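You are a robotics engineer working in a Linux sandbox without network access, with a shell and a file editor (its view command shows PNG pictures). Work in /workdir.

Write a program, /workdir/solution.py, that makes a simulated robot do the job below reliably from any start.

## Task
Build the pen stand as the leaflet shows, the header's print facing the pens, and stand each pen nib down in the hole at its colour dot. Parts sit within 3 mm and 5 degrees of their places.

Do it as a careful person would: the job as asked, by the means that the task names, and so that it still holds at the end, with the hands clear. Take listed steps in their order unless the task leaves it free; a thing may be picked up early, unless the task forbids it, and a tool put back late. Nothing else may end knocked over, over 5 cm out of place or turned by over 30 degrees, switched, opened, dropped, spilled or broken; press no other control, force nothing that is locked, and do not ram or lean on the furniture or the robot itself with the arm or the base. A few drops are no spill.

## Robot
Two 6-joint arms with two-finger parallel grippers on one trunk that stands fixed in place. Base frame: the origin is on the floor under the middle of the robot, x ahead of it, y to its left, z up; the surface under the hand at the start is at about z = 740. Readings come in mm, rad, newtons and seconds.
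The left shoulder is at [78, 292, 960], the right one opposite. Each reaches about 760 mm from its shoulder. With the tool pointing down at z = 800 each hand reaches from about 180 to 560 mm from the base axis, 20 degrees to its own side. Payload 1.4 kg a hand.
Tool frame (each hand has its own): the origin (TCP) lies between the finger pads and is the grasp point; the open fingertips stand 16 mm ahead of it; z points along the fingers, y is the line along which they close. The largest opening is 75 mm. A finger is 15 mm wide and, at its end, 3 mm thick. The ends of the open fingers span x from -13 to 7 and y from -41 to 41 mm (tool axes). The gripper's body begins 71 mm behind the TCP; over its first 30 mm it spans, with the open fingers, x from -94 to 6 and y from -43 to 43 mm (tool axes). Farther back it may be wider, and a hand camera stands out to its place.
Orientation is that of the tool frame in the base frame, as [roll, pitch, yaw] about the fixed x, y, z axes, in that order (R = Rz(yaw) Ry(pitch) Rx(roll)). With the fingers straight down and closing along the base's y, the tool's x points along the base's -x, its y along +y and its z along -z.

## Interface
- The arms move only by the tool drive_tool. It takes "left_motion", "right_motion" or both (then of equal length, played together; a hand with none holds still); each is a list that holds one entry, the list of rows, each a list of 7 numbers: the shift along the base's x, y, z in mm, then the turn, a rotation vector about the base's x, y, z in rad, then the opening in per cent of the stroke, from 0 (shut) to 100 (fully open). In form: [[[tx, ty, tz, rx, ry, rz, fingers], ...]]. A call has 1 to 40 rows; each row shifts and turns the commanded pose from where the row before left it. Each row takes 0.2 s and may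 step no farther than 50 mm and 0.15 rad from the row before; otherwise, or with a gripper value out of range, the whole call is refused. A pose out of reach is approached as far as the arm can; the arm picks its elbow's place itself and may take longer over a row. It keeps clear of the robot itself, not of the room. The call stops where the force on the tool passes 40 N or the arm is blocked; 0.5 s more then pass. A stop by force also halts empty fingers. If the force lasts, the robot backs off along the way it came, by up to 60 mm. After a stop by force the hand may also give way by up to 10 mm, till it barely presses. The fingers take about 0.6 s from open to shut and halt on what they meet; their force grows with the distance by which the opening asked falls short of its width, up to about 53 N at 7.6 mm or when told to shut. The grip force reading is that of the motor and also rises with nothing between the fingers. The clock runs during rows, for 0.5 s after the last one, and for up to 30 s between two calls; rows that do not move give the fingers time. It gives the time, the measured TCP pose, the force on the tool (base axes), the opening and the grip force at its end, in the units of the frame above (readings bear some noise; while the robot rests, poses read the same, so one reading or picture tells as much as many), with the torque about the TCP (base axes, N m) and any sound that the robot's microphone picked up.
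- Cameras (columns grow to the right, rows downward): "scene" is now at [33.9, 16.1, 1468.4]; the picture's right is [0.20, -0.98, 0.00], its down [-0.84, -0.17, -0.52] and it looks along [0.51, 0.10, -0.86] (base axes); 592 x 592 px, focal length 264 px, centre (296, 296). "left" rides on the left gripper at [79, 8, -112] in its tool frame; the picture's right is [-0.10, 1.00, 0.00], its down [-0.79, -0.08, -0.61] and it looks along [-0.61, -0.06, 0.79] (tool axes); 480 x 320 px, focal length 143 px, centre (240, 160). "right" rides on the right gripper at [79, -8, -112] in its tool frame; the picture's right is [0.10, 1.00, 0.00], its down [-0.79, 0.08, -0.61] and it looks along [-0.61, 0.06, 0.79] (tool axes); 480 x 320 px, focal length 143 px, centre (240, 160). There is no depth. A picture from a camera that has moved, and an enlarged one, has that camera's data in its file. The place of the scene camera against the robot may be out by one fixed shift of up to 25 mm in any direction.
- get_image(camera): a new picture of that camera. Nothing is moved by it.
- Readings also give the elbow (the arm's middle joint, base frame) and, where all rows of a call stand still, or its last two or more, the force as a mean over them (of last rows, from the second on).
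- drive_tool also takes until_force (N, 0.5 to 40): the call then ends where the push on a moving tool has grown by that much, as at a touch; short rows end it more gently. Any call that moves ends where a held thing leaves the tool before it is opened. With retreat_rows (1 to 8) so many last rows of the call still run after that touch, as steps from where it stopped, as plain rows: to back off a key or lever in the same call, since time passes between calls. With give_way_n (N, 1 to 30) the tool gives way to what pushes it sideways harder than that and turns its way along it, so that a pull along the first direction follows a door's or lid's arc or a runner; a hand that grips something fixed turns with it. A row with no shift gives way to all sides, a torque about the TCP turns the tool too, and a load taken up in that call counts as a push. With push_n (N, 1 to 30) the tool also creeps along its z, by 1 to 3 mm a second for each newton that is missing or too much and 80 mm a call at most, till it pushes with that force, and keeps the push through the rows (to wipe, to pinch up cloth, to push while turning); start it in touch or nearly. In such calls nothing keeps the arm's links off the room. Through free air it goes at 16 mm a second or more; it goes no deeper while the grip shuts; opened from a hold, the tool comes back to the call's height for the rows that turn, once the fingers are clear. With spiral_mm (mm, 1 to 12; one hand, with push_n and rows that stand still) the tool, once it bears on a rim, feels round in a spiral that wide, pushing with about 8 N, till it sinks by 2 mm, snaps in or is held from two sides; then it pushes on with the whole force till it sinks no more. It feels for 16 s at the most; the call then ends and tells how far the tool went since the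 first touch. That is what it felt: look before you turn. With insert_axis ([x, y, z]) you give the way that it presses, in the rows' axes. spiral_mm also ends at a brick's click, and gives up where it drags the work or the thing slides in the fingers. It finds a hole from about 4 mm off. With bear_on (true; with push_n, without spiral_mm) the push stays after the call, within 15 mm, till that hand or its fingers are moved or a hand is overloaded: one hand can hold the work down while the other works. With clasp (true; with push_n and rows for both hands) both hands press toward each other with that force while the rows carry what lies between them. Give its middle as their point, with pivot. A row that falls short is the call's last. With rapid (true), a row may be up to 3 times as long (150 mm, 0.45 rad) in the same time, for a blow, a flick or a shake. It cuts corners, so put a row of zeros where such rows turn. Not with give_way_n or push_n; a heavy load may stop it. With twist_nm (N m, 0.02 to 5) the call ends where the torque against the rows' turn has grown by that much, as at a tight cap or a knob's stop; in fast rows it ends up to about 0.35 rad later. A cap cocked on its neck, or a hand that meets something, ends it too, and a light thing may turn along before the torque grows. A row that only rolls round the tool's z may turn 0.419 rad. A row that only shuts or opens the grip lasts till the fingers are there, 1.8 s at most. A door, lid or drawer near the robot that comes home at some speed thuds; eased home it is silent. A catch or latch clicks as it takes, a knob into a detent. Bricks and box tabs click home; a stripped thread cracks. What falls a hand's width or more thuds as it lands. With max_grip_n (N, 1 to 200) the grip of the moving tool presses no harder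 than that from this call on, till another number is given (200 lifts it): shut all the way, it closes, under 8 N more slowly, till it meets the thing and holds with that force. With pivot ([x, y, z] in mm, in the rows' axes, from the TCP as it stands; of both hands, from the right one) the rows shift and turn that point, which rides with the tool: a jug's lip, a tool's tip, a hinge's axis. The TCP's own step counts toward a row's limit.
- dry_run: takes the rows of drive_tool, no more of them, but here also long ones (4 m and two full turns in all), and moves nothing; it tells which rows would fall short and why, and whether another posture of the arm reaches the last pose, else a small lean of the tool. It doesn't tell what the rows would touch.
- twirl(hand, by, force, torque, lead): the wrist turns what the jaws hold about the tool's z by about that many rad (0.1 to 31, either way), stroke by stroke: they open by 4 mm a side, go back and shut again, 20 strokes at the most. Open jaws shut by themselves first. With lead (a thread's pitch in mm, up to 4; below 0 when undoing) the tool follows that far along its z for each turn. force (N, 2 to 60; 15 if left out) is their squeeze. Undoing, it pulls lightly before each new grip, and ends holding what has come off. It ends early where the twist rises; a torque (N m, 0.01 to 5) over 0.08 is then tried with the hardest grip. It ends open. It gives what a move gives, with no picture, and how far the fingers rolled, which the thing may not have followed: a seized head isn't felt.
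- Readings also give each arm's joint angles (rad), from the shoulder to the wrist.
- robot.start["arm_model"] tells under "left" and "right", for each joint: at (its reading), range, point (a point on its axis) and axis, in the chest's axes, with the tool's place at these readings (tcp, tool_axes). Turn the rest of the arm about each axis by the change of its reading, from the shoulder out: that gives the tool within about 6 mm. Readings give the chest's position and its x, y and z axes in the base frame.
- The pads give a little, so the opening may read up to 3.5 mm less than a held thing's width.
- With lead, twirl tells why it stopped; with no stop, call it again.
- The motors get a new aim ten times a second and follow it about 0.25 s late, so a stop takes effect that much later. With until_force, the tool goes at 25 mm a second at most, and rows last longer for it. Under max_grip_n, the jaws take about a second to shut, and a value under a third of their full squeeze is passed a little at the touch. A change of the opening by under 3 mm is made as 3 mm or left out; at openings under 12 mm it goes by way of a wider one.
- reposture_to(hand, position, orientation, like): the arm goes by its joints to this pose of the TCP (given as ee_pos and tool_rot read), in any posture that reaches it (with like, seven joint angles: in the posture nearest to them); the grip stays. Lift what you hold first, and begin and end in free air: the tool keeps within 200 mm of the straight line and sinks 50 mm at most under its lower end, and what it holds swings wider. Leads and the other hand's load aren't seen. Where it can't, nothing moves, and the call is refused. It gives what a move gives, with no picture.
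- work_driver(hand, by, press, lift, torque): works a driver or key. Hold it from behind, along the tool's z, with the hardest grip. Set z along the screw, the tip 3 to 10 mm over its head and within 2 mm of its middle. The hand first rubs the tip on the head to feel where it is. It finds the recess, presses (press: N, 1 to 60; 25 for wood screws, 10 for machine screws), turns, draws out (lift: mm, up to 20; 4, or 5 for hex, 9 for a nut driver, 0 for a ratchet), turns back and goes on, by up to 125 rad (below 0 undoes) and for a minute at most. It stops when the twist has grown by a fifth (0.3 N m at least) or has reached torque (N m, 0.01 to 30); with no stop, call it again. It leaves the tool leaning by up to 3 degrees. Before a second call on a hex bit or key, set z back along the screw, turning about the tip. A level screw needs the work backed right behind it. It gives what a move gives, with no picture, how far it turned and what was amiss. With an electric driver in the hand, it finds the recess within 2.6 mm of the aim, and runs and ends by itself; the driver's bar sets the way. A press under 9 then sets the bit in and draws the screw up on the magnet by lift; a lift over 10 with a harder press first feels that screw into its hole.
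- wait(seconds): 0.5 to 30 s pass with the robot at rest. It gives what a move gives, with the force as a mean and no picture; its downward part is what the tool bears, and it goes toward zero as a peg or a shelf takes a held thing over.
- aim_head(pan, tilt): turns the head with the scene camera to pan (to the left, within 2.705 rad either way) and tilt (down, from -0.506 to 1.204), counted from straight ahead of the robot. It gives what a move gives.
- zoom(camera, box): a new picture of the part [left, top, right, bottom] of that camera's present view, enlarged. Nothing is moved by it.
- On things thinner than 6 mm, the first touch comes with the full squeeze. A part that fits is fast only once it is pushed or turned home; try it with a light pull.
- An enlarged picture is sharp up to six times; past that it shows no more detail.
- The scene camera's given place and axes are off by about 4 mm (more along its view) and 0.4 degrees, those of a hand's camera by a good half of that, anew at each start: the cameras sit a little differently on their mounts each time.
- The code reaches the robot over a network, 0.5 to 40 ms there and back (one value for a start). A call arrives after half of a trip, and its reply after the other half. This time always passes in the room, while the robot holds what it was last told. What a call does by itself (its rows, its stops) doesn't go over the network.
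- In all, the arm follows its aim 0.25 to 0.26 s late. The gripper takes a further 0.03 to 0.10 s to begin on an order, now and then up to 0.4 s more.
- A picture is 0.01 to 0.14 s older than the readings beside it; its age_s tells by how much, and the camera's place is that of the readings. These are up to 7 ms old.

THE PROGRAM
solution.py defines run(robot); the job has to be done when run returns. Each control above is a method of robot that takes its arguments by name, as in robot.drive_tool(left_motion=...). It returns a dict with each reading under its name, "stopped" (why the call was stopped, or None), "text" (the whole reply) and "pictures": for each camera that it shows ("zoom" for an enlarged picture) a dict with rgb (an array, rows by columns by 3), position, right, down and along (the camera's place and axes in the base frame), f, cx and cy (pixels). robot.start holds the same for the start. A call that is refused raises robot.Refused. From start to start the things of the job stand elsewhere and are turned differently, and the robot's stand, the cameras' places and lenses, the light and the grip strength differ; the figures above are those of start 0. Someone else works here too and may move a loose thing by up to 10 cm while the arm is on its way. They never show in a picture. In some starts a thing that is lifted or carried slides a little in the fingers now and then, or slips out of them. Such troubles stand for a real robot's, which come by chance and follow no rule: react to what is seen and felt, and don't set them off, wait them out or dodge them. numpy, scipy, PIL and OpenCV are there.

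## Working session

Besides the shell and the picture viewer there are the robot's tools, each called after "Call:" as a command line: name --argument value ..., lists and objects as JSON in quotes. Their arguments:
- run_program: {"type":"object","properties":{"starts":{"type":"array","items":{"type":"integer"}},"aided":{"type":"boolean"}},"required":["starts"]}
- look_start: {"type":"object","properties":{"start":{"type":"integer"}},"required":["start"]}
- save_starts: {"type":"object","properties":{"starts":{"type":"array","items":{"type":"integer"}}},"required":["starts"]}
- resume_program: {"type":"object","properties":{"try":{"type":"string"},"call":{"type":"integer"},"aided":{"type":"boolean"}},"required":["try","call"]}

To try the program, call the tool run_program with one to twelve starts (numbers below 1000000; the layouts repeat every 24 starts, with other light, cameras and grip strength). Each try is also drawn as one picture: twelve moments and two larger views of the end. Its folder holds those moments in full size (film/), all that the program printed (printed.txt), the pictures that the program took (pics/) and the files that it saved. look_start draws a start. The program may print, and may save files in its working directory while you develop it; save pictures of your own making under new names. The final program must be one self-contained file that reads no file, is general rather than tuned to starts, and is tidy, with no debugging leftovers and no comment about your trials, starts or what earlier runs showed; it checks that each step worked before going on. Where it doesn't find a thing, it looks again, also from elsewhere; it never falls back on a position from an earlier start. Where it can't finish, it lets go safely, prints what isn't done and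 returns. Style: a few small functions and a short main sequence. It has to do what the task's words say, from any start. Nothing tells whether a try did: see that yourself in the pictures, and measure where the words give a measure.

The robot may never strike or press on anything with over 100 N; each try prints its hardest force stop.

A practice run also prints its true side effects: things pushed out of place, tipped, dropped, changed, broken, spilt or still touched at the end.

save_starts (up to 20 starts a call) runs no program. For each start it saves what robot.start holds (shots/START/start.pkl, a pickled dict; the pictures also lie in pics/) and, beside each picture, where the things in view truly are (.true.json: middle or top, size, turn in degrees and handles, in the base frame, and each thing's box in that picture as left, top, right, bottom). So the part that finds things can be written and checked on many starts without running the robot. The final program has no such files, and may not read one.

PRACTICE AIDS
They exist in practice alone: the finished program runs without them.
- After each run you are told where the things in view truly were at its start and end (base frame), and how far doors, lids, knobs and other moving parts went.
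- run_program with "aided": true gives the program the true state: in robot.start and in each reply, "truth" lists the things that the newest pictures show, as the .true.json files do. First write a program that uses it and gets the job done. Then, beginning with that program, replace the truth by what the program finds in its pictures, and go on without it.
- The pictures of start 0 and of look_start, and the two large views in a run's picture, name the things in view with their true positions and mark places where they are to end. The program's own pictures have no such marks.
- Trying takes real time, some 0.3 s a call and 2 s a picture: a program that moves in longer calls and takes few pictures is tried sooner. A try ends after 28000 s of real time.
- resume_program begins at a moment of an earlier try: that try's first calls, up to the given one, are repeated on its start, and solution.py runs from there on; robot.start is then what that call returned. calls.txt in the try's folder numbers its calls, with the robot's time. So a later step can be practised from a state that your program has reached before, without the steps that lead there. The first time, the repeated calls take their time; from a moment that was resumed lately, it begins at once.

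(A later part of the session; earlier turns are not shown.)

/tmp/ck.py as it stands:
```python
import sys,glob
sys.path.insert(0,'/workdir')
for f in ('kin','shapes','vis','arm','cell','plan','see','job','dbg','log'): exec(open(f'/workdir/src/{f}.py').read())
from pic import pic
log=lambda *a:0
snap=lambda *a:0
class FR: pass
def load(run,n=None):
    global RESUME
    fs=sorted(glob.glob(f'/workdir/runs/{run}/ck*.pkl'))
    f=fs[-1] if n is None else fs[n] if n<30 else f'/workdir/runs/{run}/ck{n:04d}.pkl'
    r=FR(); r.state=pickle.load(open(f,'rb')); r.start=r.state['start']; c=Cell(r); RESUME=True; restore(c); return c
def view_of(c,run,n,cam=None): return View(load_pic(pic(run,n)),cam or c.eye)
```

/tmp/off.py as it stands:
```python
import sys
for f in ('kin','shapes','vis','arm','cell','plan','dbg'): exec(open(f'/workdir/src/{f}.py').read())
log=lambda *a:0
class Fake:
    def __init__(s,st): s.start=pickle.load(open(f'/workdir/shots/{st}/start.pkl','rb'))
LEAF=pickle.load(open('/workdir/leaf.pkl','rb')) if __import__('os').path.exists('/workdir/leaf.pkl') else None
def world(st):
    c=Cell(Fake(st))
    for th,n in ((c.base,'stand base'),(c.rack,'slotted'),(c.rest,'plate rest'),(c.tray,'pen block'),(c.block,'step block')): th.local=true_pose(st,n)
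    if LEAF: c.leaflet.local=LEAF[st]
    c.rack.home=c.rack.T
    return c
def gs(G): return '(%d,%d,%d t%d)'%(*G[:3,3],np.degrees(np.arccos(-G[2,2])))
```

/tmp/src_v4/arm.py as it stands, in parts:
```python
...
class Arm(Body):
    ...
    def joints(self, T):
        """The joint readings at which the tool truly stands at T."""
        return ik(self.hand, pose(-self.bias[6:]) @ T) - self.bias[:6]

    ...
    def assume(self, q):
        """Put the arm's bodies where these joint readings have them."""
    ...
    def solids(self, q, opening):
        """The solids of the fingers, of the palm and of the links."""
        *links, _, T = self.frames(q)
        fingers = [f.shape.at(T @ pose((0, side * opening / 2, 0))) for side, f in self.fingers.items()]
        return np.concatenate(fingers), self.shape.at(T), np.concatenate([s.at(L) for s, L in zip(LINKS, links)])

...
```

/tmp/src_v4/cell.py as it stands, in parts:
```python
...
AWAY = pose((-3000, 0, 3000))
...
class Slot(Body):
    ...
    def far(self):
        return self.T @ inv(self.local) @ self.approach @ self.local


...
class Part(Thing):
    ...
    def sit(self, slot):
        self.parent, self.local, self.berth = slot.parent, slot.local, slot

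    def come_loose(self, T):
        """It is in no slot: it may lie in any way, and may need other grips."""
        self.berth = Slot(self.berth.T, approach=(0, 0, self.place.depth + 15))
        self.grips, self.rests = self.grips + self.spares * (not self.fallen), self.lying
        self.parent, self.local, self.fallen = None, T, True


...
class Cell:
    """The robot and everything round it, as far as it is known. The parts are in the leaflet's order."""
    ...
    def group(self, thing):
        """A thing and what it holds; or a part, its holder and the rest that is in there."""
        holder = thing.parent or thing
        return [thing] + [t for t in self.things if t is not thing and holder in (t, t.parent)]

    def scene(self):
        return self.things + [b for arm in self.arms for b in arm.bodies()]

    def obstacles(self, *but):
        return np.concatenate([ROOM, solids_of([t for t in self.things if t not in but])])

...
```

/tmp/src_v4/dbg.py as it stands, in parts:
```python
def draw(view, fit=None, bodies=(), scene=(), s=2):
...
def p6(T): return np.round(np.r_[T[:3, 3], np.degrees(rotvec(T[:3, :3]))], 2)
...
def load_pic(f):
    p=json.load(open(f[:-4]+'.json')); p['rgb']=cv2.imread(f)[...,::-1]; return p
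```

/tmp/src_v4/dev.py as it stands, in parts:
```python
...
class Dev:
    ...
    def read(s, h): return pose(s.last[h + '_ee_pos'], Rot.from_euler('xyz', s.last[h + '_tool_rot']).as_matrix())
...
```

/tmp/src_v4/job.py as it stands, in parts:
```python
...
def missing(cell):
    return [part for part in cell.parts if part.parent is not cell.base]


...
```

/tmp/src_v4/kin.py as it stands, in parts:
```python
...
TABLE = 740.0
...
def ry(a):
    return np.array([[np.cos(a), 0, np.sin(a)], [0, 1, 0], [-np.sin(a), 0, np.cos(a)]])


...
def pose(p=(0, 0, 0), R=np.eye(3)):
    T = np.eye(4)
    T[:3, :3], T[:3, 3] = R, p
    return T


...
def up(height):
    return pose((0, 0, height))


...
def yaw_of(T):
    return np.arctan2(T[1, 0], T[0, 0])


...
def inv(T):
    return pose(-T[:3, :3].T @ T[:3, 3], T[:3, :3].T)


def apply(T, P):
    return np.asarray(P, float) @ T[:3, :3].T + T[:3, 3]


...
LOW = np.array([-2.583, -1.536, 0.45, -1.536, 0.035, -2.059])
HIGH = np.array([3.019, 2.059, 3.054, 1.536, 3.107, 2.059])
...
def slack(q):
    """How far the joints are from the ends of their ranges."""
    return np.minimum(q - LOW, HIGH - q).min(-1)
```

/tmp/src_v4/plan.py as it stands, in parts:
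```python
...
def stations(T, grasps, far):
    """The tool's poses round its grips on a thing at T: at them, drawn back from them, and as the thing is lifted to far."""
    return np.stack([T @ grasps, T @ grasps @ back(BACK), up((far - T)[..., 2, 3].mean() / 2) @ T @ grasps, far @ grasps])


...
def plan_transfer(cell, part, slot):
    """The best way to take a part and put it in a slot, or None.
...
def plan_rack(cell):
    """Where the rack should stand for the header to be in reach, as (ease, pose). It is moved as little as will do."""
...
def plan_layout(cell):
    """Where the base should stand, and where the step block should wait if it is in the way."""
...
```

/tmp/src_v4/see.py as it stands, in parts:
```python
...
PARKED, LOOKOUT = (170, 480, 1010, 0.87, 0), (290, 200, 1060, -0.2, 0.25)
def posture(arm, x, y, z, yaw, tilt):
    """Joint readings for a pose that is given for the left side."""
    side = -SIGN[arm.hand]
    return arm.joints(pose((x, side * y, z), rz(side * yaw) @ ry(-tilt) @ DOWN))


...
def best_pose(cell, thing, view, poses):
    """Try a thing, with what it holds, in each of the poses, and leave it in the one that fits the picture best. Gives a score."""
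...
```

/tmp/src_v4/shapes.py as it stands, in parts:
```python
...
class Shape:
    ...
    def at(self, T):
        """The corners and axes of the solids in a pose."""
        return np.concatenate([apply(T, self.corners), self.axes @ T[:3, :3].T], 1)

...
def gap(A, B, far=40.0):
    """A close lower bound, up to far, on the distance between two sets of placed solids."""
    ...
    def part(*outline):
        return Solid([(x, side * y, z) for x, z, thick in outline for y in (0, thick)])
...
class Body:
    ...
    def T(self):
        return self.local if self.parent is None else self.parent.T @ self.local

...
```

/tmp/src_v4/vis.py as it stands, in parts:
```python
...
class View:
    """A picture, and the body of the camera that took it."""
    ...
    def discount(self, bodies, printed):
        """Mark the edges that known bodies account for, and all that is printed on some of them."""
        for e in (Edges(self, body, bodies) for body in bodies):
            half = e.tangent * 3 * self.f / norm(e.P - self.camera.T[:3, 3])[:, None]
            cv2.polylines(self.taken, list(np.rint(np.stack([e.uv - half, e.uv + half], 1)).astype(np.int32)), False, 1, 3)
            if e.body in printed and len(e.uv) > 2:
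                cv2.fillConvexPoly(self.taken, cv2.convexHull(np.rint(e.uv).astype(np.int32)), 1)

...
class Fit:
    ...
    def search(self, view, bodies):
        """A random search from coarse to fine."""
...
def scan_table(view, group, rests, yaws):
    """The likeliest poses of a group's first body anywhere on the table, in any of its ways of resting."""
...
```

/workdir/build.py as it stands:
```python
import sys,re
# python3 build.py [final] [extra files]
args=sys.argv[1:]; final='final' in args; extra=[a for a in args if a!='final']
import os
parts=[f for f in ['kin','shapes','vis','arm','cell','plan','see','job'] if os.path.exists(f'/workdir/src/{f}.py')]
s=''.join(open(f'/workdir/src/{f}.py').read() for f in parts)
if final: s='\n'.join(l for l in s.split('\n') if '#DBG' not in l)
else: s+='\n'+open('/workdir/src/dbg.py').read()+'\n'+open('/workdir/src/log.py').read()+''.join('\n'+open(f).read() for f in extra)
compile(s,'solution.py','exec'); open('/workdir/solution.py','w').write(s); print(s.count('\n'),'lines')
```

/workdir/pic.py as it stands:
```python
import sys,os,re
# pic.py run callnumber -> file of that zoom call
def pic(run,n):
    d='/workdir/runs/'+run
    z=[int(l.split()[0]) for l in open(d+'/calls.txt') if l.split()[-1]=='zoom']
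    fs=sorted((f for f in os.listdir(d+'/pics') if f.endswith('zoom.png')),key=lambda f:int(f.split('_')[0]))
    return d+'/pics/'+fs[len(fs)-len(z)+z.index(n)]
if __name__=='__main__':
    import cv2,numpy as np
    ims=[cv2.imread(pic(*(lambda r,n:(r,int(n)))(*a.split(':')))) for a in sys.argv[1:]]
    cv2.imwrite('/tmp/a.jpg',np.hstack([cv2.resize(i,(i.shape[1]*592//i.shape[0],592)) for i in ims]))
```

```bash
cd /workdir; cat > /tmp/x3.py <<'EOF'
def run(robot):
    cell=Cell(robot); L,R=cell.arms
    def mv(rows):
        r=robot.drive_tool(left_motion=[rows+[[0]*6+[100]]*3]); print(r['stopped'], np.round(r['left_ee_pos'],1), np.round(r['left_tool_rot'],3), {k:v for k,v in r.items() if 'reach' in k}); return r
    print(np.round(robot.start['left_ee_pos'],1), np.round(robot.start['right_ee_pos'],1))
    r=mv([[40,0,0,0,0,0,100]]*10); print(r['text'][:900])
    mv([[-40,0,0,0,0,0,100]]*10)
    mv([[0,0,0,0,0,0.14,100]]*22)
    mv([[0,0,0,0,0,-0.14,100]]*22)
    d=np.subtract(robot.start['right_ee_pos'],robot.start['left_ee_pos'])/20
    r=mv([[*d,0,0,0,100]]*20); print(r['text'][:900])
    mv([[*-d,0,0,0,100]]*20)
EOF
python3 build.py /tmp/x3.py
```

```text
1828 lines
```

Call:
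run_program --starts '[0]' --aided true

```text
start 0: the program ran to its end; ended at 13 s after 6 calls; force stops 0; side effects: none; picture: runs/024_start0/film.png
truly, at the start (base frame, mm): pen stand base middle [452.0, 101.0, 751.0], turned -83.0 degrees; side panel middle [326.0, 426.0, 809.0], turned -6.0 degrees; side panel middle [380.0, 418.0, 809.0], turned 174.0 degrees; header board middle [446.0, 420.0, 871.0], turned -96.0 degrees; step block middle [299.0, 158.0, 763.0], turned -114.0 degrees; three-hole plate middle [345.0, -119.0, 757.0], turned -96.0 degrees; two-hole plate middle [265.0, -111.0, 757.0], turned -96.0 degrees; stick pen middle [522.0, -119.0, 820.0], turned -113.0 degrees; stick pen middle [506.0, -158.0, 820.0], turned -113.0 degrees; stick pen middle [490.0, -196.0, 820.0], turned -113.0 degrees; stick pen middle [473.0, -235.0, 820.0], turned -113.0 degrees; stick pen middle [457.0, -274.0, 820.0], turned -113.0 degrees; slotted block middle [386.0, 427.0, 753.0], turned -96.0 degrees; plate rest middle [305.0, -115.0, 747.0], turned -96.0 degrees; pen block middle [490.0, -195.0, 760.0], turned -113.0 degrees
truly, at the end (base frame, mm): pen stand base middle [452.0, 101.0, 751.0], turned -83.0 degrees; side panel middle [326.0, 426.0, 809.0], turned -6.0 degrees; side panel middle [380.0, 418.0, 809.0], turned 174.0 degrees; header board middle [446.0, 420.0, 871.0], turned -96.0 degrees; step block middle [299.0, 158.0, 763.0], turned -114.0 degrees; three-hole plate middle [345.0, -119.0, 757.0], turned -96.0 degrees; two-hole plate middle [265.0, -111.0, 757.0], turned -96.0 degrees; stick pen middle [522.0, -119.0, 820.0], turned -113.0 degrees; stick pen middle [506.0, -158.0, 820.0], turned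 -113.0 degrees; stick pen middle [490.0, -196.0, 820.0], turned -113.0 degrees; stick pen middle [473.0, -235.0, 820.0], turned -113.0 degrees; stick pen middle [457.0, -274.0, 820.0], turned -113.0 degrees; pen block middle [490.0, -195.0, 760.0], turned -113.0 degrees; plate rest middle [305.0, -115.0, 747.0], turned -96.0 degrees; slotted block middle [386.0, 427.0, 753.0], turned -96.0 degrees
1198.9]
left hand out of reach, approached as far as the arm can: row 3 (row 3: joint 4 at its end (1 is at the shoulder); short by 19.0 mm and 0.0 rad)
right_ee_pos: [282.8, -432.2, 1008.9]
right_tool_rot: [-3.123, -0.004, 3.14]
right_wrist_force: [-0.5, 0.8, -0.2]
right_ft_torque: [0.03, -0.01, -0.02]
right_gripper_width: 74.9
right_finger_force: 0.1
right_joint angles: [-0.45, 0.098, 0.0, 1.609, 1.431, 1.59, -0.447]
right_elbow: [100.9, -319.9, 1223.1]
left joints allow a turn about the tool's z of: [2.443, -1.745]
chest position: [-0.1, 0.0, 960.0]
chest axes: [[1.0, 0.0, 0.0], [0.0, 1.0, 0
None [ 111.4  179.2 1009.5] [-3.12  0.   -3.14] {'left hand out of reach, approached as far as the arm can': 'row 7 (row 7: joint 4 at its end (1 is at the shoulder); short by 11.0 mm and 0.0 rad)'}
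None [ 111.4  179.6 1008.4] [-3.12  0.01 -3.01] {'left hand out of reach, approached as far as the arm can': 'row 2 (row 2: joint 4 at its end (1 is at the shoulder); short by 2.0 mm and 0.14 rad)'}
None [ 111.6  178.8 1005.9] [-3.13  0.01  0.76] {'left hand out of reach, approached as far as the arm can': 'row 19 (row 19: joint 4 at its end (1 is at the shoulder); short by 2.0 mm and 0.14 rad)'}
None [ 114.3  -57.1 1004.7] [-3.14  0.02  0.77] {'left hand out of reach, approached as far as the arm can': 'row 8 (row 8: joint 4 at its end (1 is at the shoulder); short by 10.0 mm and 0.0 rad)'}
time: 10.7
left_ee_pos: [114.3, -57.1, 1004.7]
left_tool_rot: [-3.138, 0.018, 0.765]
left_wrist_force: [-0.4, 0.6, -0.4]
left_ft_torque: [0.02, -0.02, -0.01]
left_gripper_width: 74.9
left_finger_force: 0.1
left_joint angles: [1.506, 0.468, 0.0, 1.143, 1.522, 1.555, -0.871]
left_elbow: [68.9, 160.9, 1196.0]
left hand out of reach, approached as far as the arm can: row 8 (row 8: joint 4 at its end (1 is at the shoulder); short by 10.0 mm and 0.0 rad)
right_ee_pos: [282.8, -432.2, 1008.9]
right_tool_rot: [-3.121, -0.004, 3.14]
right_wrist_force: [0.2, -0.1, 0.6]
right_ft_torque: [0.01, -0.03, 0.05]
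right_gripper_width: 74.9
right_finger_force: 0.1
right_joint angles: [-0.45, 0.098, 0.0, 1.609, 1.431, 1.59, -0.447]
right_elbow: [100.9, -319.9, 1223.1]
left joints allow a turn about the tool's z of: [1.047, -0.175]
chest position: [-0.1, 0.0, 960.0]
chest axes: [[1.0, 0.0, 0.0], [0.0, 1.0, 0.
None [ 112.2  188.  1002.3] [-3.13  0.01  0.77] {'left hand out of reach, approached as far as the arm can': 'row 9 (row 9: joint 4 at its end (1 is at the shoulder); short by 32.0 mm and 0.0 rad)'}
```

```bash
cd /workdir; python3 build.py; cat /tmp/tb.py; for s in 0 2 5 8 9 10 11; do echo == $s; grep "SABOT\|^FALLEN\|TROUBLE" runs/023_start$s/log.txt | head -5 | cut -c1-160; done
```

```text
1815 lines
exec(open('/tmp/ck.py').read())
import re
ims=[]
for run in sys.argv[1:]:
    L=[l.split() for l in open(f'/workdir/runs/{run}/calls.txt')]
    n=int(re.search(r'call (\d+)',[l for l in open(f'/workdir/runs/{run}/log.txt') if 'TROUBLE' in l][0]).group(1))
    best=None
    for l in L[n:]:
        if l[-1]=='zoom':
            p=load_pic(pic(run,int(l[0])))
            if p['rgb'].shape[0]==592 and p['f']<560: best=l[0]; break
    print(run,n,best,p['f']); ims.append(p['rgb'][...,::-1])
cv2.imwrite('/tmp/a.jpg',np.hstack([cv2.resize(i,None,fx=1.3,fy=1.3,interpolation=cv2.INTER_CUBIC) for i in ims]))
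== 0
SABOTAGE right side panel [242.34 261.14 847.46 -11.59  26.97 -48.56]
TROUBLE test drop call 66
FALLEN right side panel [667.14 -49.88 746.06 -68.72  68.08  60.39] [671.77   8.44 745.22]
TROUBLE no hand can take the right side panel to its place call 84
FALLEN right side panel [667.26 -49.9  746.07 -68.78  68.18  60.17] [672.02   8.4  745.08]
== 2
SABOTAGE step block [353.85 133.65 887.59  -3.97   7.51 -40.1 ]
TROUBLE test drop call 168
TROUBLE the step block is not where it was call 188
TROUBLE the step block is not to be seen call 204
TROUBLE the step block is not to be seen call 220
== 5
SABOTAGE left side panel [ 289.45  104.68  813.76    4.51    8.21 -102.68]
TROUBLE test drop call 134
FALLEN left side panel [629.57 -31.   738.7   -0.83  93.73   2.46] [687.87 -27.86 734.91]
TROUBLE no hand can take the left side panel to its place call 152
TROUBLE the left hand cannot reach there call 152
== 8
TROUBLE the right hand stopped: stopped in row 4 (right hand): the held thing left the tool; the commanded pose is now the measured one call 284
TROUBLE the front plate is not where it was call 298
TROUBLE the front plate is not where it was call 309
TROUBLE the front plate is not where it was call 323
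TROUBLE the front plate is not where it was call 337
== 9
SABOTAGE front plate [ 395.02 -177.37  822.56    2.59   11.6   -92.47]
TROUBLE test drop call 292
FALLEN front plate [ 397.66 -180.83  754.21   -5.75    7.72   88.66] [ 397.73 -180.39  757.17]
SABOTAGE pen [ 675.18 -334.99  973.41   45.09   -5.93 -154.03]
TROUBLE test drop call 511
== 10
SABOTAGE right side panel [239.94 294.34 905.87  11.81   1.07 -56.03]
TROUBLE test drop call 64
TROUBLE the right side panel is not where it was call 83
TROUBLE the right side panel is not where it was call 101
TROUBLE the right side panel is not where it was call 119
== 11
SABOTAGE right side panel [272.52 237.79 852.79 -17.93 -11.03 -45.01]
TROUBLE test drop call 65
FALLEN right side panel [267.04 190.11 764.79  45.53  81.56 -46.12] [298.21 140.59 764.73]
TROUBLE no hand can take the right side panel to its place call 83
FALLEN right side panel [267.06 190.12 764.71  45.53  81.51 -46.13] [298.22 140.6  764.69]
```

```bash
cd /workdir; cat > /tmp/tb.py <<'EOF'
exec(open('/tmp/ck.py').read())
import re
def table_call(run,k=0):
    L=[l.split() for l in open(f'/workdir/runs/{run}/calls.txt')]
    n=int(re.search(r'call (\d+)',[l for l in open(f'/workdir/runs/{run}/log.txt') if 'TROUBLE' in l][k]).group(1))
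    for l in L[n:]:
        if l[-1]=='zoom':
            p=load_pic(pic(run,int(l[0])))
            if p['rgb'].shape[0]==592 and p['f']<640: return n,int(l[0]),p
if __name__=='__main__':
    ims=[]
    for a in sys.argv[1:]:
        run,_,k=a.partition(':'); n,m,p=table_call(run,int(k or 0)); print(run,n,m,p['f']); ims.append(p['rgb'][100:520,:,::-1])
    ims+=[ims[0]*0]*(-len(ims)%3)
    cv2.imwrite('/tmp/a.jpg',np.vstack([np.hstack(ims[i:i+3]) for i in range(0,len(ims),3)]),[1,92])
EOF
python3 /tmp/tb.py 023_start0 023_start5 023_start8 023_start9:1 023_start10 023_start11; for s in 0 5 8 9 10 11; do echo == $s; grep -A40 TROUBLE runs/023_start$s/log.txt | grep "^find" | head -4 | cut -c1-200; done
```

```text
023_start0 66 77 390.8
023_start5 134 145 391.0
023_start8 284 296 392.6
023_start9 511 522 392.6
023_start10 64 74 229.4
023_start11 65 76 408.1
== 0
find right side panel scene [[61.99, 0.74], [37.34, 0.58], [15.15, 0.5], [15.09, 0.49]] [665.61 -60.3  745.84 -68.94  69.92  59.32]
find right side panel scene [[48.92, 0.7], [48.92, 0.7], [41.78, 0.71], [38.39, 0.66]] [666.41 -50.78 746.85 -68.8   68.23  60.1 ]
== 5
find left side panel scene [[48.49, 0.68], [46.53, 0.67], [24.24, 0.49], [15.49, 0.52]] [632.15 -20.09 737.75   2.42  83.09   6.64]
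find left side panel scene [[41.48, 0.65], [41.48, 0.65], [27.07, 0.59], [16.41, 0.54]] [628.69 -30.15 739.81  -0.69  89.38   2.8 ]
== 8
find front plate scene [[47.25, 0.53], [34.25, 0.45], [31.74, 0.45], [25.68, 0.44]] [201.79 315.2  735.83  -9.2    5.6  -90.38]
find front plate scene [[3.72, 0.45], [3.72, 0.45], [2.8, 0.45]] [200.85 318.38 737.42  -9.76  11.37 -89.14]
find front plate scene [[40.48, 0.49], [33.68, 0.45], [32.74, 0.46], [25.51, 0.41]] [201.5  314.11 736.1    6.69   8.65  89.42]
find front plate scene [[4.66, 0.46], [-1.56, 0.37], [-1.56, 0.37]] [202.28 318.36 731.96 -11.4    8.26 -90.19]
== 9
find front plate scene [[117.37, 0.83], [107.93, 0.8], [13.67, 0.51], [0.48, 0.22]] [ 409.06 -182.69  732.87   -3.95   -2.42   92.76]
find front plate scene [[50.74, 0.65], [50.74, 0.65], [-68.43, 0.22]] [ 405.78 -185.06  739.58   -6.24    6.35   89.08]
find pen scene [[55.33, 0.67], [24.33, 0.31], [21.97, 0.41], [17.88, 0.3]] [ 595.82 -207.92  743.21  -70.43   69.41   69.58]
find pen scene [[79.99, 0.7], [79.99, 0.7], [65.48, 0.64]] [ 593.75 -208.11  745.67  -70.01   68.74   70.09]
== 10
find right side panel scene [[15.43, 0.33], [-5.99, 0.46], [-12.81, 0.2], [-21.97, 0.37]] [293.71 278.73 749.79   0.56 -14.36 -15.57]
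find right side panel left [[0.0, 0.0], [0.0, 0.0], [0.0, 0.0], [0.0, 0.0]] [352.57 275.46 742.5   17.65  88.74 -17.65]
find right side panel right [[102.85, 0.79], [47.95, 0.62], [-7.94, 0.45], [-18.56, 0.21]] [246.99 320.41 737.53 -11.03 -89.32 -11.86]
find right side panel right [[89.96, 0.74], [89.96, 0.74], [31.96, 0.58], [-51.96, 0.33]] [246.65 326.33 733.43 -11.52 -89.38 -11.71]
== 11
find right side panel scene [[93.92, 0.83], [75.93, 0.84], [51.27, 0.68], [25.55, 0.56]] [273.36 194.53 746.91  49.53  80.05 -41.65]
find right side panel scene [[133.84, 0.88], [133.84, 0.88], [24.74, 0.55], [-20.97, 0.36]] [266.68 189.96 765.88  45.52  81.88 -46.13]
```

View /tmp/a.jpg

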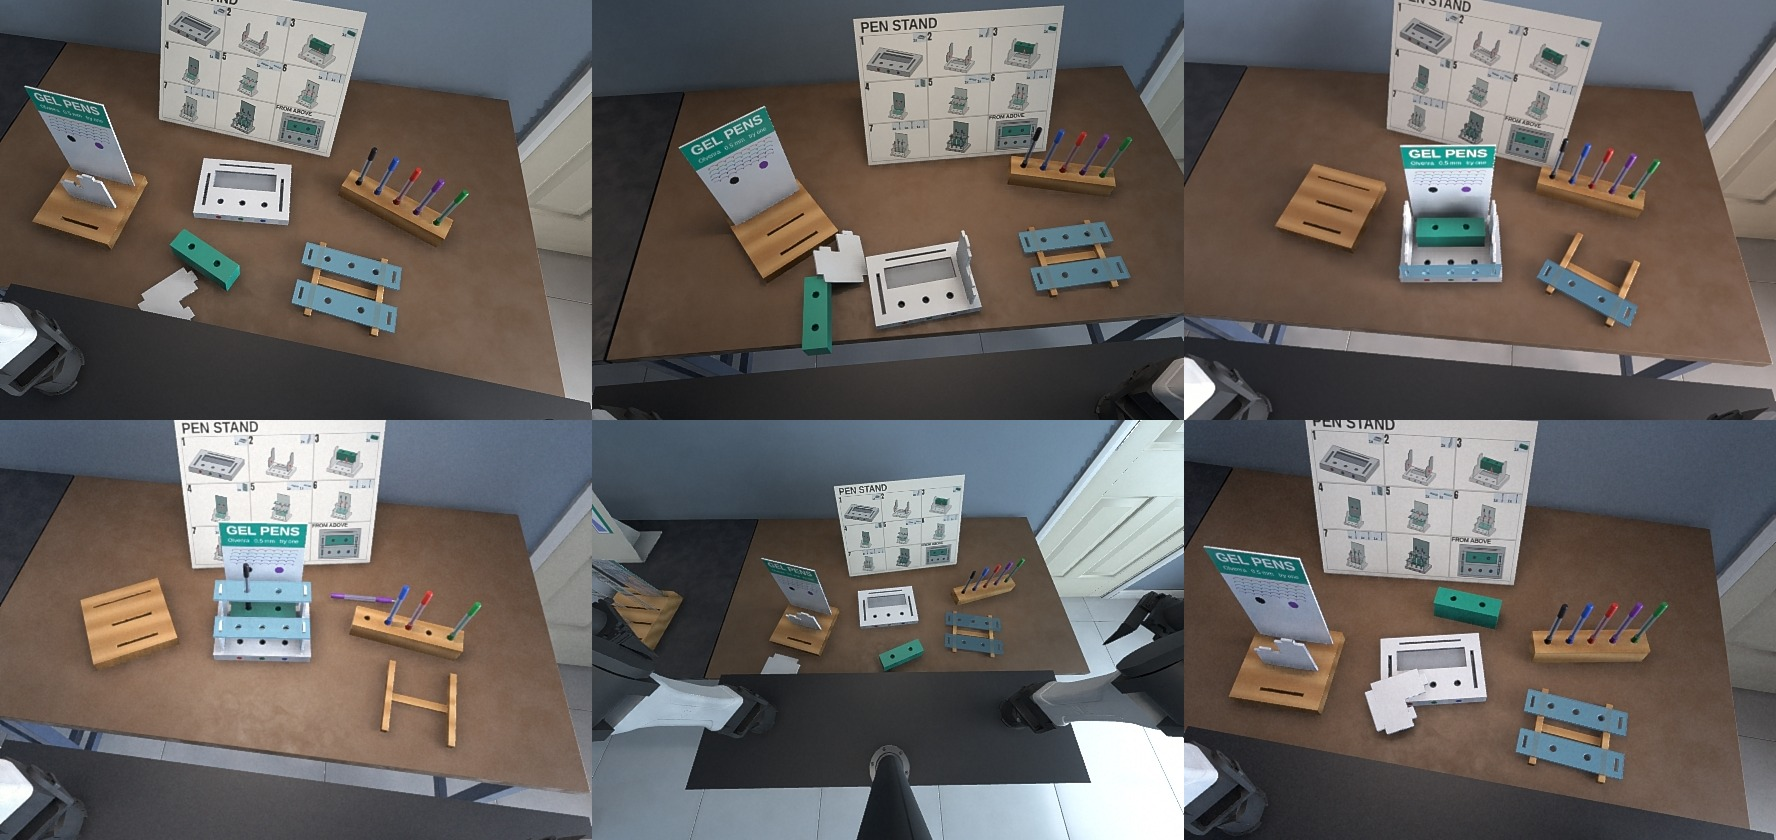

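```bash
cd /workdir; ls runs/023_start4/ck* runs/023_start11/ck* runs/023_start9/ck* | tr '\n' ' '; cat > /tmp/t9.py <<'EOF'
exec(open('/tmp/ck.py').read())
import time
def why(arm,qs,opening,obstacles,own=None):
    out=[]
    for q in qs:
        fingers, palm, links = arm.solids(q, opening)
        out.append((round(fingers[:, :16, 2].min()-TABLE,1), round(gap(fingers, obstacles[1:], 30)), round(gap(palm, obstacles, 30)), round(gap(links[1:], obstacles, 30)), own is not None and round(gap(np.concatenate([palm, links[2:]]), own, 30))))
    return out
c=load('023_start4',128); part=missing(c)[0]; arm=part.parent
print(part.name,p6(part.local@arm.plan.after))
for name,slot in (('place',part.place),('berth',part.berth)):
    qs=arm.joints(stations(slot.T,inv(part.local)[None],slot.far()))[:,0]
    print(name,np.round(np.minimum(qs-LOW,HIGH-qs),2)); print(why(arm,qs,5,c.obstacles(part)))
    qs=arm.joints(stations(slot.T,arm.plan.after[None],slot.far()))[:,0]
    print(name,'planned',np.round(np.minimum(qs-LOW,HIGH-qs),2))
for run,n in (('023_start11',83),('023_start9',529)):
    fs=sorted(glob.glob(f'/workdir/runs/{run}/ck*.pkl')); c=load(run,int(fs[-1][-8:-4])); part=missing(c)[0]; print(run,part.name,p6(part.T))
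    ok=0
    for arm in c.arms:
        for g,G in enumerate(part.grips):
          for t,turn in enumerate(part.turns):
            qs=arm.joints(stations(part.T,(turn@G.pose)[None],up(part.berth.lift)@part.T))[:,0]
            if slack(qs).min()>0.04 and (part.T@turn@G.pose)[2,2]<-0.3 and abs((part.T@turn@G.pose)[2,1])<0.4:
                ok+=1
                if ok<25: print(arm.hand,g,t,G.width,p6(G.pose),round(slack(qs).min(),2),why(arm,qs[:1],G.width+10,c.obstacles(part),part.shape.at(part.T)))
    print(ok)
EOF
python3 /tmp/t9.py
```

```text
runs/023_start11/ck0049.pkl runs/023_start11/ck0083.pkl runs/023_start11/ck0096.pkl runs/023_start11/ck0110.pkl runs/023_start11/ck0122.pkl runs/023_start11/ck0134.pkl runs/023_start11/ck0147.pkl runs/023_start11/ck0160.pkl runs/023_start4/ck0079.pkl runs/023_start4/ck0128.pkl runs/023_start4/ck0162.pkl runs/023_start4/ck0170.pkl runs/023_start4/ck0177.pkl runs/023_start4/ck0184.pkl runs/023_start4/ck0191.pkl runs/023_start4/ck0198.pkl runs/023_start9/ck0050.pkl runs/023_start9/ck0101.pkl runs/023_start9/ck0144.pkl runs/023_start9/ck0188.pkl runs/023_start9/ck0256.pkl runs/023_start9/ck0310.pkl runs/023_start9/ck0361.pkl runs/023_start9/ck0406.pkl runs/023_start9/ck0413.pkl runs/023_start9/ck0457.pkl runs/023_start9/ck0528.pkl runs/023_start9/ck0540.pkl runs/023_start9/ck0551.pkl runs/023_start9/ck0562.pkl runs/023_start9/ck0573.pkl runs/023_start9/ck0584.pkl right side panel [ 1.85 -0.05  2.63  0.02 -4.12  0.17]
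place [[ 2.33  0.72 -0.3   0.03  1.37  1.32]
 [ 2.31  0.81 -0.34 -0.09  1.36  1.31]
 [ 2.33  0.76 -0.33 -0.03  1.37  1.32]
 [ 2.33  0.79 -0.37 -0.1   1.37  1.32]]
[(np.float64(97.1), 30, 30, 30, False), (np.float64(146.6), 30, 30, 30, False), (np.float64(120.3), 30, 30, 30, False), (np.float64(143.9), 30, 30, 30, False)]
place planned [[ 2.31  0.83 -0.    0.28  1.31  1.32]
 [ 2.29  0.85 -0.14  0.11  1.31  1.3 ]
 [ 2.31  0.75 -0.23  0.12  1.31  1.32]
 [ 2.31  0.79 -0.26  0.06  1.31  1.32]]
berth [[2.57 1.65 1.18 0.57 1.31 0.18]
 [2.6  1.7  1.3  0.4  1.31 0.15]
 [2.57 1.68 1.22 0.51 1.31 0.18]
 [2.57 1.7  1.25 0.45 1.31 0.18]]
[(np.float64(83.3), 30, 30, 20, False), (np.float64(127.0), 30, 30, 30, False), (np.float64(99.3), 30, 30, 24, False), (np.float64(115.3), 30, 30, 30, False)]
berth planned [[2.61 1.62 1.21 0.54 1.24 0.14]
 [2.65 1.66 1.27 0.36 1.25 0.1 ]
 [2.61 1.65 1.25 0.48 1.24 0.14]
 [2.61 1.67 1.28 0.42 1.24 0.14]]
023_start11 right side panel [266.88 190.03 765.23  45.5   81.66 -46.15]
left 148 0 52 [-14.08  28.    85.69   0.   112.     0.  ] 0.19 [(np.float64(21.9), -1, 30, 30, 30)]
left 152 0 52 [-14.08  28.   100.69   0.   112.     0.  ] 0.14 [(np.float64(21.9), 0, 30, 30, 30)]
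left 156 0 52 [-13.9   28.    82.95   0.   102.     0.  ] 0.44 [(np.float64(21.7), -1, 30, 30, 30)]
left 160 0 52 [-13.9   28.    97.95   0.   102.     0.  ] 0.4 [(np.float64(21.7), 0, 30, 30, 30)]
left 164 0 52 [-13.  28.  80.   0.  90.   0.] 0.72 [(np.float64(21.5), -1, 30, 30, 30)]
left 168 0 52 [-13.  28.  95.   0.  90.   0.] 0.69 [(np.float64(21.5), -1, 30, 30, 30)]
right 132 0 52 [-13.3   28.    90.39   0.   128.     0.  ] 0.25 [(np.float64(22.1), 0, 7, 30, 30)]
right 135 0 52 [-13.3   28.    90.39 161.78  -0.    78.91] 0.8 [(np.float64(21.5), -1, 30, 30, 30)]
right 136 0 52 [-13.3   28.   105.39   0.   128.     0.  ] 0.29 [(np.float64(22.1), 0, 7, 30, 30)]
right 139 0 52 [-13.3   28.   105.39 161.78  -0.    78.91] 0.78 [(np.float64(21.5), -1, 30, 30, 30)]
right 140 0 52 [-13.86  28.    88.     0.   120.     0.  ] 0.23 [(np.float64(22.0), 0, 23, 30, 30)]
right 143 0 52 [-13.86  28.    88.   155.88  -0.    90.  ] 0.71 [(np.float64(21.5), -1, 30, 30, 30)]
right 144 0 52 [-13.86  28.   103.     0.   120.     0.  ] 0.26 [(np.float64(22.0), 0, 23, 30, 30)]
right 147 0 52 [-13.86  28.   103.   155.88  -0.    90.  ] 0.71 [(np.float64(21.5), -1, 30, 30, 30)]
right 148 0 52 [-14.08  28.    85.69   0.   112.     0.  ] 0.2 [(np.float64(21.9), -1, 30, 30, 30)]
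right 151 0 52 [-14.08  28.    85.69 149.23  -0.   100.65] 0.61 [(np.float64(21.5), -1, 30, 30, 30)]
right 152 0 52 [-14.08  28.   100.69   0.   112.     0.  ] 0.23 [(np.float64(21.9), 0, 30, 30, 30)]
right 155 0 52 [-14.08  28.   100.69 149.23  -0.   100.65] 0.61 [(np.float64(21.5), -1, 30, 30, 30)]
right 156 0 52 [-13.9   28.    82.95   0.   102.     0.  ] 0.15 [(np.float64(21.7), -1, 30, 30, 30)]
right 159 0 52 [-13.9   28.    82.95 139.89  -0.   113.28] 0.45 [(np.float64(21.5), -1, 30, 30, 30)]
right 160 0 52 [-13.9   28.    97.95   0.   102.     0.  ] 0.18 [(np.float64(21.7), 0, 30, 30, 30)]
right 163 0 52 [-13.9   28.    97.95 139.89  -0.   113.28] 0.47 [(np.float64(21.5), -1, 30, 30, 30)]
right 164 0 52 [-13.  28.  80.   0.  90.   0.] 0.09 [(np.float64(21.5), -1, 30, 30, 30)]
right 168 0 52 [-13.  28.  95.   0.  90.   0.] 0.12 [(np.float64(21.5), -1, 30, 30, 30)]
25
023_start9 pen [ 594.46 -208.16  744.53  -70.08   68.21   70.01]
right 25 11 11 [  11.08    0.     78.48   -0.   -112.     -0.  ] 0.07 [(np.float64(-4.3), 8, 2, 30, 30)]
right 29 11 11 [  10.9     0.    110.32   -0.   -102.     -0.  ] 0.11 [(np.float64(-4.1), 10, -7, 30, 30)]
right 31 11 11 [  10.9     0.     76.32   -0.   -102.     -0.  ] 0.17 [(np.float64(-4.3), 9, 6, 30, 30)]
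right 33 11 11 [ 10.   0. 132.  -0. -90.  -0.] 0.17 [(np.float64(-4.0), 8, -13, 30, 30)]
right 35 11 11 [ 10.   0. 108.  -0. -90.  -0.] 0.21 [(np.float64(-4.1), 9, 6, 30, 30)]
right 36 23 11 [-10.   0.  74.   0.  90.   0.] 0.24 [(np.float64(-4.3), 9, 22, 30, 30)]
right 37 11 11 [ 10.   0.  74.  -0. -90.  -0.] 0.28 [(np.float64(-4.3), 11, 4, 30, 30)]
7
```

```bash
cd /workdir; cat > /tmp/x3.py <<'EOF'
def run(robot):
    cell=Cell(robot); L,R=cell.arms
    def show(r): print(r['stopped'], r['time'], np.round(r['left_ee_pos'],1), np.round(r['left_tool_rot'],3), r['left_gripper_width'], {k:v[:70] for k,v in r.items() if 'reach' in k}); return r
    def mv(rows,g=100): return show(robot.drive_tool(left_motion=[rows+[[0]*6+[g]]*3]))
    def rp(p,o,**kw):
        try: return show(robot.reposture_to(hand='left',position=list(p),orientation=list(o),**kw))
        except robot.Refused as e: print('refused',e)
    s=show(robot.start)
    r=mv([[0,0,-40,0,0,0,50]]*3,50)
    rp(r['left_ee_pos'],r['left_tool_rot'],like=r['left_joint angles'])
    mv([[0,0,40,0,0,0,50]]*3,50)
    r=mv([[40,0,0,0,0,0,100]]*4)
    r=rp(r['left_ee_pos'],r['left_tool_rot'],like=r['left_joint angles']) or r
    r=rp(s['left_ee_pos'],s['left_tool_rot'],like=s['left_joint angles'])
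    d=np.subtract(robot.start['right_ee_pos'],robot.start['left_ee_pos'])/20
    r=mv([[0,0,-40,0,0,0,100]]*2)
    r=mv([[*d,0,0,0,100]]*20)
    r=rp(r['left_ee_pos'],r['left_tool_rot'],like=r['left_joint angles']) or r
    mv([[*-d,0,0,0,100]]*5)
EOF
python3 build.py /tmp/x3.py
```

```text
1835 lines
```

Call:
run_program --starts '[0]' --aided true

```text
start 0: the program ran to its end; ended at 14 s after 10 calls; force stops 0; side effects: none; picture: runs/025_start0/film.png
truly, at the start (base frame, mm): pen stand base middle [452.0, 101.0, 751.0], turned -83.0 degrees; side panel middle [326.0, 426.0, 809.0], turned -6.0 degrees; side panel middle [380.0, 418.0, 809.0], turned 174.0 degrees; header board middle [446.0, 420.0, 871.0], turned -96.0 degrees; step block middle [299.0, 158.0, 763.0], turned -114.0 degrees; three-hole plate middle [345.0, -119.0, 757.0], turned -96.0 degrees; two-hole plate middle [265.0, -111.0, 757.0], turned -96.0 degrees; stick pen middle [522.0, -119.0, 820.0], turned -113.0 degrees; stick pen middle [506.0, -158.0, 820.0], turned -113.0 degrees; stick pen middle [490.0, -196.0, 820.0], turned -113.0 degrees; stick pen middle [473.0, -235.0, 820.0], turned -113.0 degrees; stick pen middle [457.0, -274.0, 820.0], turned -113.0 degrees; slotted block middle [386.0, 427.0, 753.0], turned -96.0 degrees; plate rest middle [305.0, -115.0, 747.0], turned -96.0 degrees; pen block middle [490.0, -195.0, 760.0], turned -113.0 degrees
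truly, at the end (base frame, mm): pen stand base middle [452.0, 101.0, 751.0], turned -83.0 degrees; side panel middle [326.0, 426.0, 809.0], turned -6.0 degrees; side panel middle [380.0, 418.0, 809.0], turned 174.0 degrees; header board middle [446.0, 420.0, 871.0], turned -96.0 degrees; step block middle [299.0, 158.0, 763.0], turned -114.0 degrees; three-hole plate middle [345.0, -119.0, 757.0], turned -96.0 degrees; two-hole plate middle [265.0, -111.0, 757.0], turned -96.0 degrees; stick pen middle [522.0, -119.0, 820.0], turned -113.0 degrees; stick pen middle [506.0, -158.0, 820.0], turned -113.0 degrees; stick pen middle [490.0, -196.0, 820.0], turned -113.0 degrees; stick pen middle [473.0, -235.0, 820.0], turned -113.0 degrees; stick pen middle [457.0, -274.0, 820.0], turned -113.0 degrees; plate rest middle [305.0, -115.0, 747.0], turned -96.0 degrees; pen block middle [490.0, -195.0, 760.0], turned -113.0 degrees; slotted block middle [386.0, 427.0, 753.0], turned -96.0 degrees; leaflet middle [720.0, 147.0, 873.0], turned -95.0 degrees
None 0.0 [ 279.4  182.9 1012.5] [-3.13  0.   -3.14] 74.9 {}
None 1.9 [279.3 182.3 894. ] [-3.13  0.01 -3.14] 38.2 {}
None 2.7 [279.1 182.1 894.2] [-3.13  0.01 -3.14] 38.2 {}
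None 4.4 [ 279.7  183.1 1012.8] [-3.13  0.01 -3.14] 38.2 {}
None 5.6 [ 379.7  182.1 1012.7] [-3.13  0.02 -3.14] 74.9 {'left hand out of reach, approached as far as the arm can': 'row 3 (row 3: joint 4 at its end (1 is at the shoulder); short by 21.0'}
None 6.3 [ 379.7  181.  1012. ] [-3.13  0.02 -3.14] 74.9 {}
None 7.3 [ 279.8  183.9 1011.5] [-3.13 -0.   -3.14] 74.9 {}
None 8.9 [279.5 182.7 934.4] [-3.13  0.01 -3.14] 74.9 {}
None 11.4 [ 283.9 -110.3  930.3] [-3.09  0.01  3.14] 74.9 {'left hand out of reach, approached as far as the arm can': 'row 10 (row 10: joint 4 at its end (1 is at the shoulder); short by 22'}
None 12.2 [ 285.6 -112.   930.6] [-3.09  0.02  3.14] 74.9 {}
None 14.3 [282.7  43.7 929.8] [-3.11  0.01 -3.14] 74.9 {}
```

```bash
cd /workdir; cat > /tmp/t10.py <<'EOF'
exec(open('/tmp/off.py').read())
import time
def slid(c,part,plan,deg):
    out=[]
    for s in (-1,1):
        G=plan.after@pose(R=ry(s*np.radians(deg))); slot=part.place
        Ts=np.stack([T@t@G for T in (up(slot.fall)@slot.T,up(slot.depth+7)@slot.T,slot.far()) for t in part.turns]).reshape(3,-1,4,4)
        out.append(slack(plan.arm.joints(Ts)).min(0).max())
    return min(out)
for st in map(int,sys.argv[1:]):
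    t=time.time(); c=world(st); spot,wait=plan_layout(c); t=time.time()-t
    if wait: c.block.sit(wait)
    c.base.local=spot; row=[]
    for part in c.parts:
        if part is c.header: c.rack.local=plan_rack(c)[1]
        p=plan_transfer(c,part,part.place)
        row.append('%2d/%3d' % (100*p.ease,100*max(slid(c,part,p,7),-.99)) if p else ' none '); part.sit(part.place)
    print('%2d'%st,'%4d %4d %4d'%(*spot[:2,3],np.degrees(yaw_of(spot))),'W' if wait else ' ',' '.join(row),'%.0fs'%t,flush=True)
EOF
(python3 /tmp/t10.py $(seq 0 11) > /tmp/o1 &  python3 /tmp/t10.py $(seq 12 23) > /tmp/o2; wait); cat /tmp/o1 /tmp/o2; grep -h "in hand" runs/0{19,23}_*/log.txt | sed 's/.*in hand//' | tr -d '[]' | awk '{a=$5<0?-$5:$5; if(a>2.5) print $1,$3,$5}' | sort -k3 -n | awk '{k=sprintf("%.0f",$3); if(!(k in s)){s[k]=1; print}}'
```

```text
 0  452  101  -83   51/ 28 20/  3 45/ 34 20/ 21 55/ 33 10/  8 33/  0 26/-27 51/ 12 35/-26 55/ 31 13s
 1  400   20  -84   39/  8 27/ 14 53/ 39 32/ 24 26/ 21 25/ 22 27/ 55 41/ 30 30/  8 35/ 24 43/ 32 1s
 2  440   40  -84   52/ 26 42/ 26 44/ 28 31/ 25 66/ 60 20/ 17 51/  4 38/ 50 55/ 22 29/-21 30/ 18 1s
 3  420   40  -84   18/  6 29/ 15 50/ 36 16/ 14 26/ 17 24/ 22 63/ 29 31/  7 61/ 37 29/ 10 46/ 24 1s
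 4  460   40  -93    6/-33 35/ 11 28/ 13 15/ 27 47/ 36  6/  4 35/-28 69/ 40 36/-26 61/ 37 30/ 10 2s
 5  380  -60  -84 W  6/  3 25/ 20 34/ 23 45/ 27 42/ 47 34/ 28 47/ 39 56/ 44 44/ 35 46/ 40 46/ 42 2s
 6  380  140  -75 W 33/ 23 41/ 33 47/ 56 22/ 30 64/ 79 15/ 14 68/ 71 53/  9 69/ 37 52/ 13 30/-26 12s
 7  420   20  -84   19/-27 24/ 32 31/ 12 24/ 54 31/ 26 24/ 21 50/ 44 37/ 23 30/-22 32/ 18 33/ 28 2s
 8  400   60  -84   31/ 11 31/ 19 26/ 44 18/ 19 25/ 14 18/ 16 26/ 29 28/ 10 38/ 35 30/  9 43/ 24 1s
 9  480   80  -84   33/ 18 37/ 17 29/  5 17/ 26 34/ -5 17/ 15 30/-22 28/-31 36/  5 30/-29 55/ 23 7s
10  420    0  -84   33/-10 41/ 26 45/ 27 29/ 37 27/ 23 25/ 21 73/ 55 42/ 28 35/ 10 36/ 24 44/ 31 1s
11  400  100  -75   38/ 25 38/ 28 44/ 68 35/ 22 27/ 82 24/ 22 25/-27 50/ 35 45/-14 24/-31 29/  8 5s
12  460  -80  -84   45/ 81 48/ 20 16/ 12 38/-19 28/ 29 27/ 35 40/ 20 50/ 30 30/ 22 49/ 29 51/ 33 1s
13  400  -20  -75   13/ 11 33/ 29 37/ 29 24/ 47 33/ 33 33/ 37 44/ 28 53/ 35 47/ 27 44/ 33 65/ 62 1s
14  420  -40  -84   22/-23 36/ 20 36/-14 32/ 33 37/ 36 31/ 27 38/ 25 50/ 35 36/ 24 39/ 32 26/ 13 1s
15  400  120  -75   43/ 30 30/ 29 63/ 52 31/-13 44/ 83 20/ 19 40/ 71 33/ 14 27/-32 58/ 21 31/-24 10s
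16  420  -40  -84   32/ 73 39/ 23 36/-14 16/-25 37/ 36 31/ 27 38/ 25 50/ 35 45/ 24 46/ 32 26/ 13 1s
17  420 -100  -84   65/ 91 43/ 25 39/ 38 27/ 29 41/ 42 37/ 41 51/ 37 57/ 41 24/ 11 25/ 15 26/ 18 1s
18  440  120  -84   35/ 13 24/ 11 48/ 39 18/ 11 34/-21  5/  4 40/-22 31/-29 39/-21 28/-31 51/ 25 9s
19  460   40  -84   34/-10 24/ 20 36/ 18 11/ 16 60/ 53 24/ 22 36/-27 63/ 34 45/-11 24/-31 37/  8 12s
20  420   60  -84   22/-26 31/ 17 51/ 39 21/ 19 59/ 50 17/ 15 38/  5 58/ 53 44/ 18 31/-22 39/ 18 2s
21  440    0  -84   47/ 20 36/ 18 37/ 15 39/ 26 21/ 16 26/ 22 71/ 43 38/ 20 29/-22 38/ 18 45/ 27 1s
22  420   60  -84   49/ 29 28/ 14 34/ 15 21/ 19 59/ 50 13/ 11 52/  5 33/ 53 57/ 18 30/-22 32/ 18 4s
23  460   60  -84   29/ 24 31/ 24 39/ 24 15/ 20 57/ 46 22/ 21 35/ 38 35/ 18 30/-30 40/ 24 27/-22 7s
2.54 0.02 -9.27
3.89 11.09 -6.88
2.36 8.45 -5.33
2. 8.57 -4.27
4.27 0.47 -3.18
-3.33 7.38 2.65
```

```bash
cd /workdir; cat > /tmp/t11.py <<'EOF'
__name__='x'
exec(open('/tmp/tb.py').read())
log=print
import time
ims=[]
for a in sys.argv[1:]:
    run,_,k=a.partition(':'); n,m,p=table_call(run,int(k or 0))
    ck=max(int(f[-8:-4]) for f in glob.glob(f'/workdir/runs/{run}/ck*.pkl') if int(f[-8:-4])<n)
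    c=load(run,ck); part=missing(c)[0]; print(run,ck,part.name,'leaflet',p6(c.leaflet.T))
    for a in c.arms: a.assume(posture(a,*PARKED))
    part.come_loose(AWAY)
    v=View(p,c.eye); t=time.time()
    v.discount([t for t in c.things if t not in c.group(part)],(c.leaflet,c.header))
    P=scan_table(v,c.group(part),part.rests,part.yaws)
    print(best_pose(c,part,v,P+[part.berth.T,part.place.T]), apply(part.T,part.shape.middle), time.time()-t)
    v.rgb[v.taken>0]*=(1,.6,.6)
    ims.append(cv2.resize(draw(v,None,[part],c.scene()),None,fx=.5,fy=.5,interpolation=cv2.INTER_AREA)[100:520])
ims+=[ims[0]*0]*(-len(ims)%3)
cv2.imwrite('/tmp/a.jpg',np.vstack([np.hstack(ims[i:i+3]) for i in range(0,len(ims),3)]),[1,92])
EOF
python3 /tmp/t11.py 023_start0 023_start5 023_start8
```

```text
023_start0 50 right side panel leaflet [596.04 172.45 740.     0.02  -0.   -95.09]
find right side panel scene [[61.99, 0.74], [37.34, 0.58], [21.31, 0.35], [15.15, 0.5]] [665.61 -60.3  745.84 -68.94  69.92  59.32]
0.7448589477364388 [671.22  -2.11 743.46] 4.260829925537109
023_start5 119 left side panel leaflet [ 593.52 -195.61  740.      0.07   -0.04  -88.38]
find left side panel scene [[48.49, 0.68], [46.53, 0.67], [24.24, 0.49], [15.49, 0.52]] [632.15 -20.09 737.75   2.42  83.09   6.64]
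0.6845590361134049 [690.12 -16.68 744.91] 4.0616700649261475
023_start8 254 front plate leaflet [ 638.93   64.79  740.     -0.16   -0.03 -103.41]
find front plate scene [[47.25, 0.53], [34.25, 0.45], [31.74, 0.45], [25.68, 0.44]] [201.79 315.2  735.83  -9.2    5.6  -90.38]
0.5281137952803444 [202.28 315.31 738.79] 2.172943592071533
```

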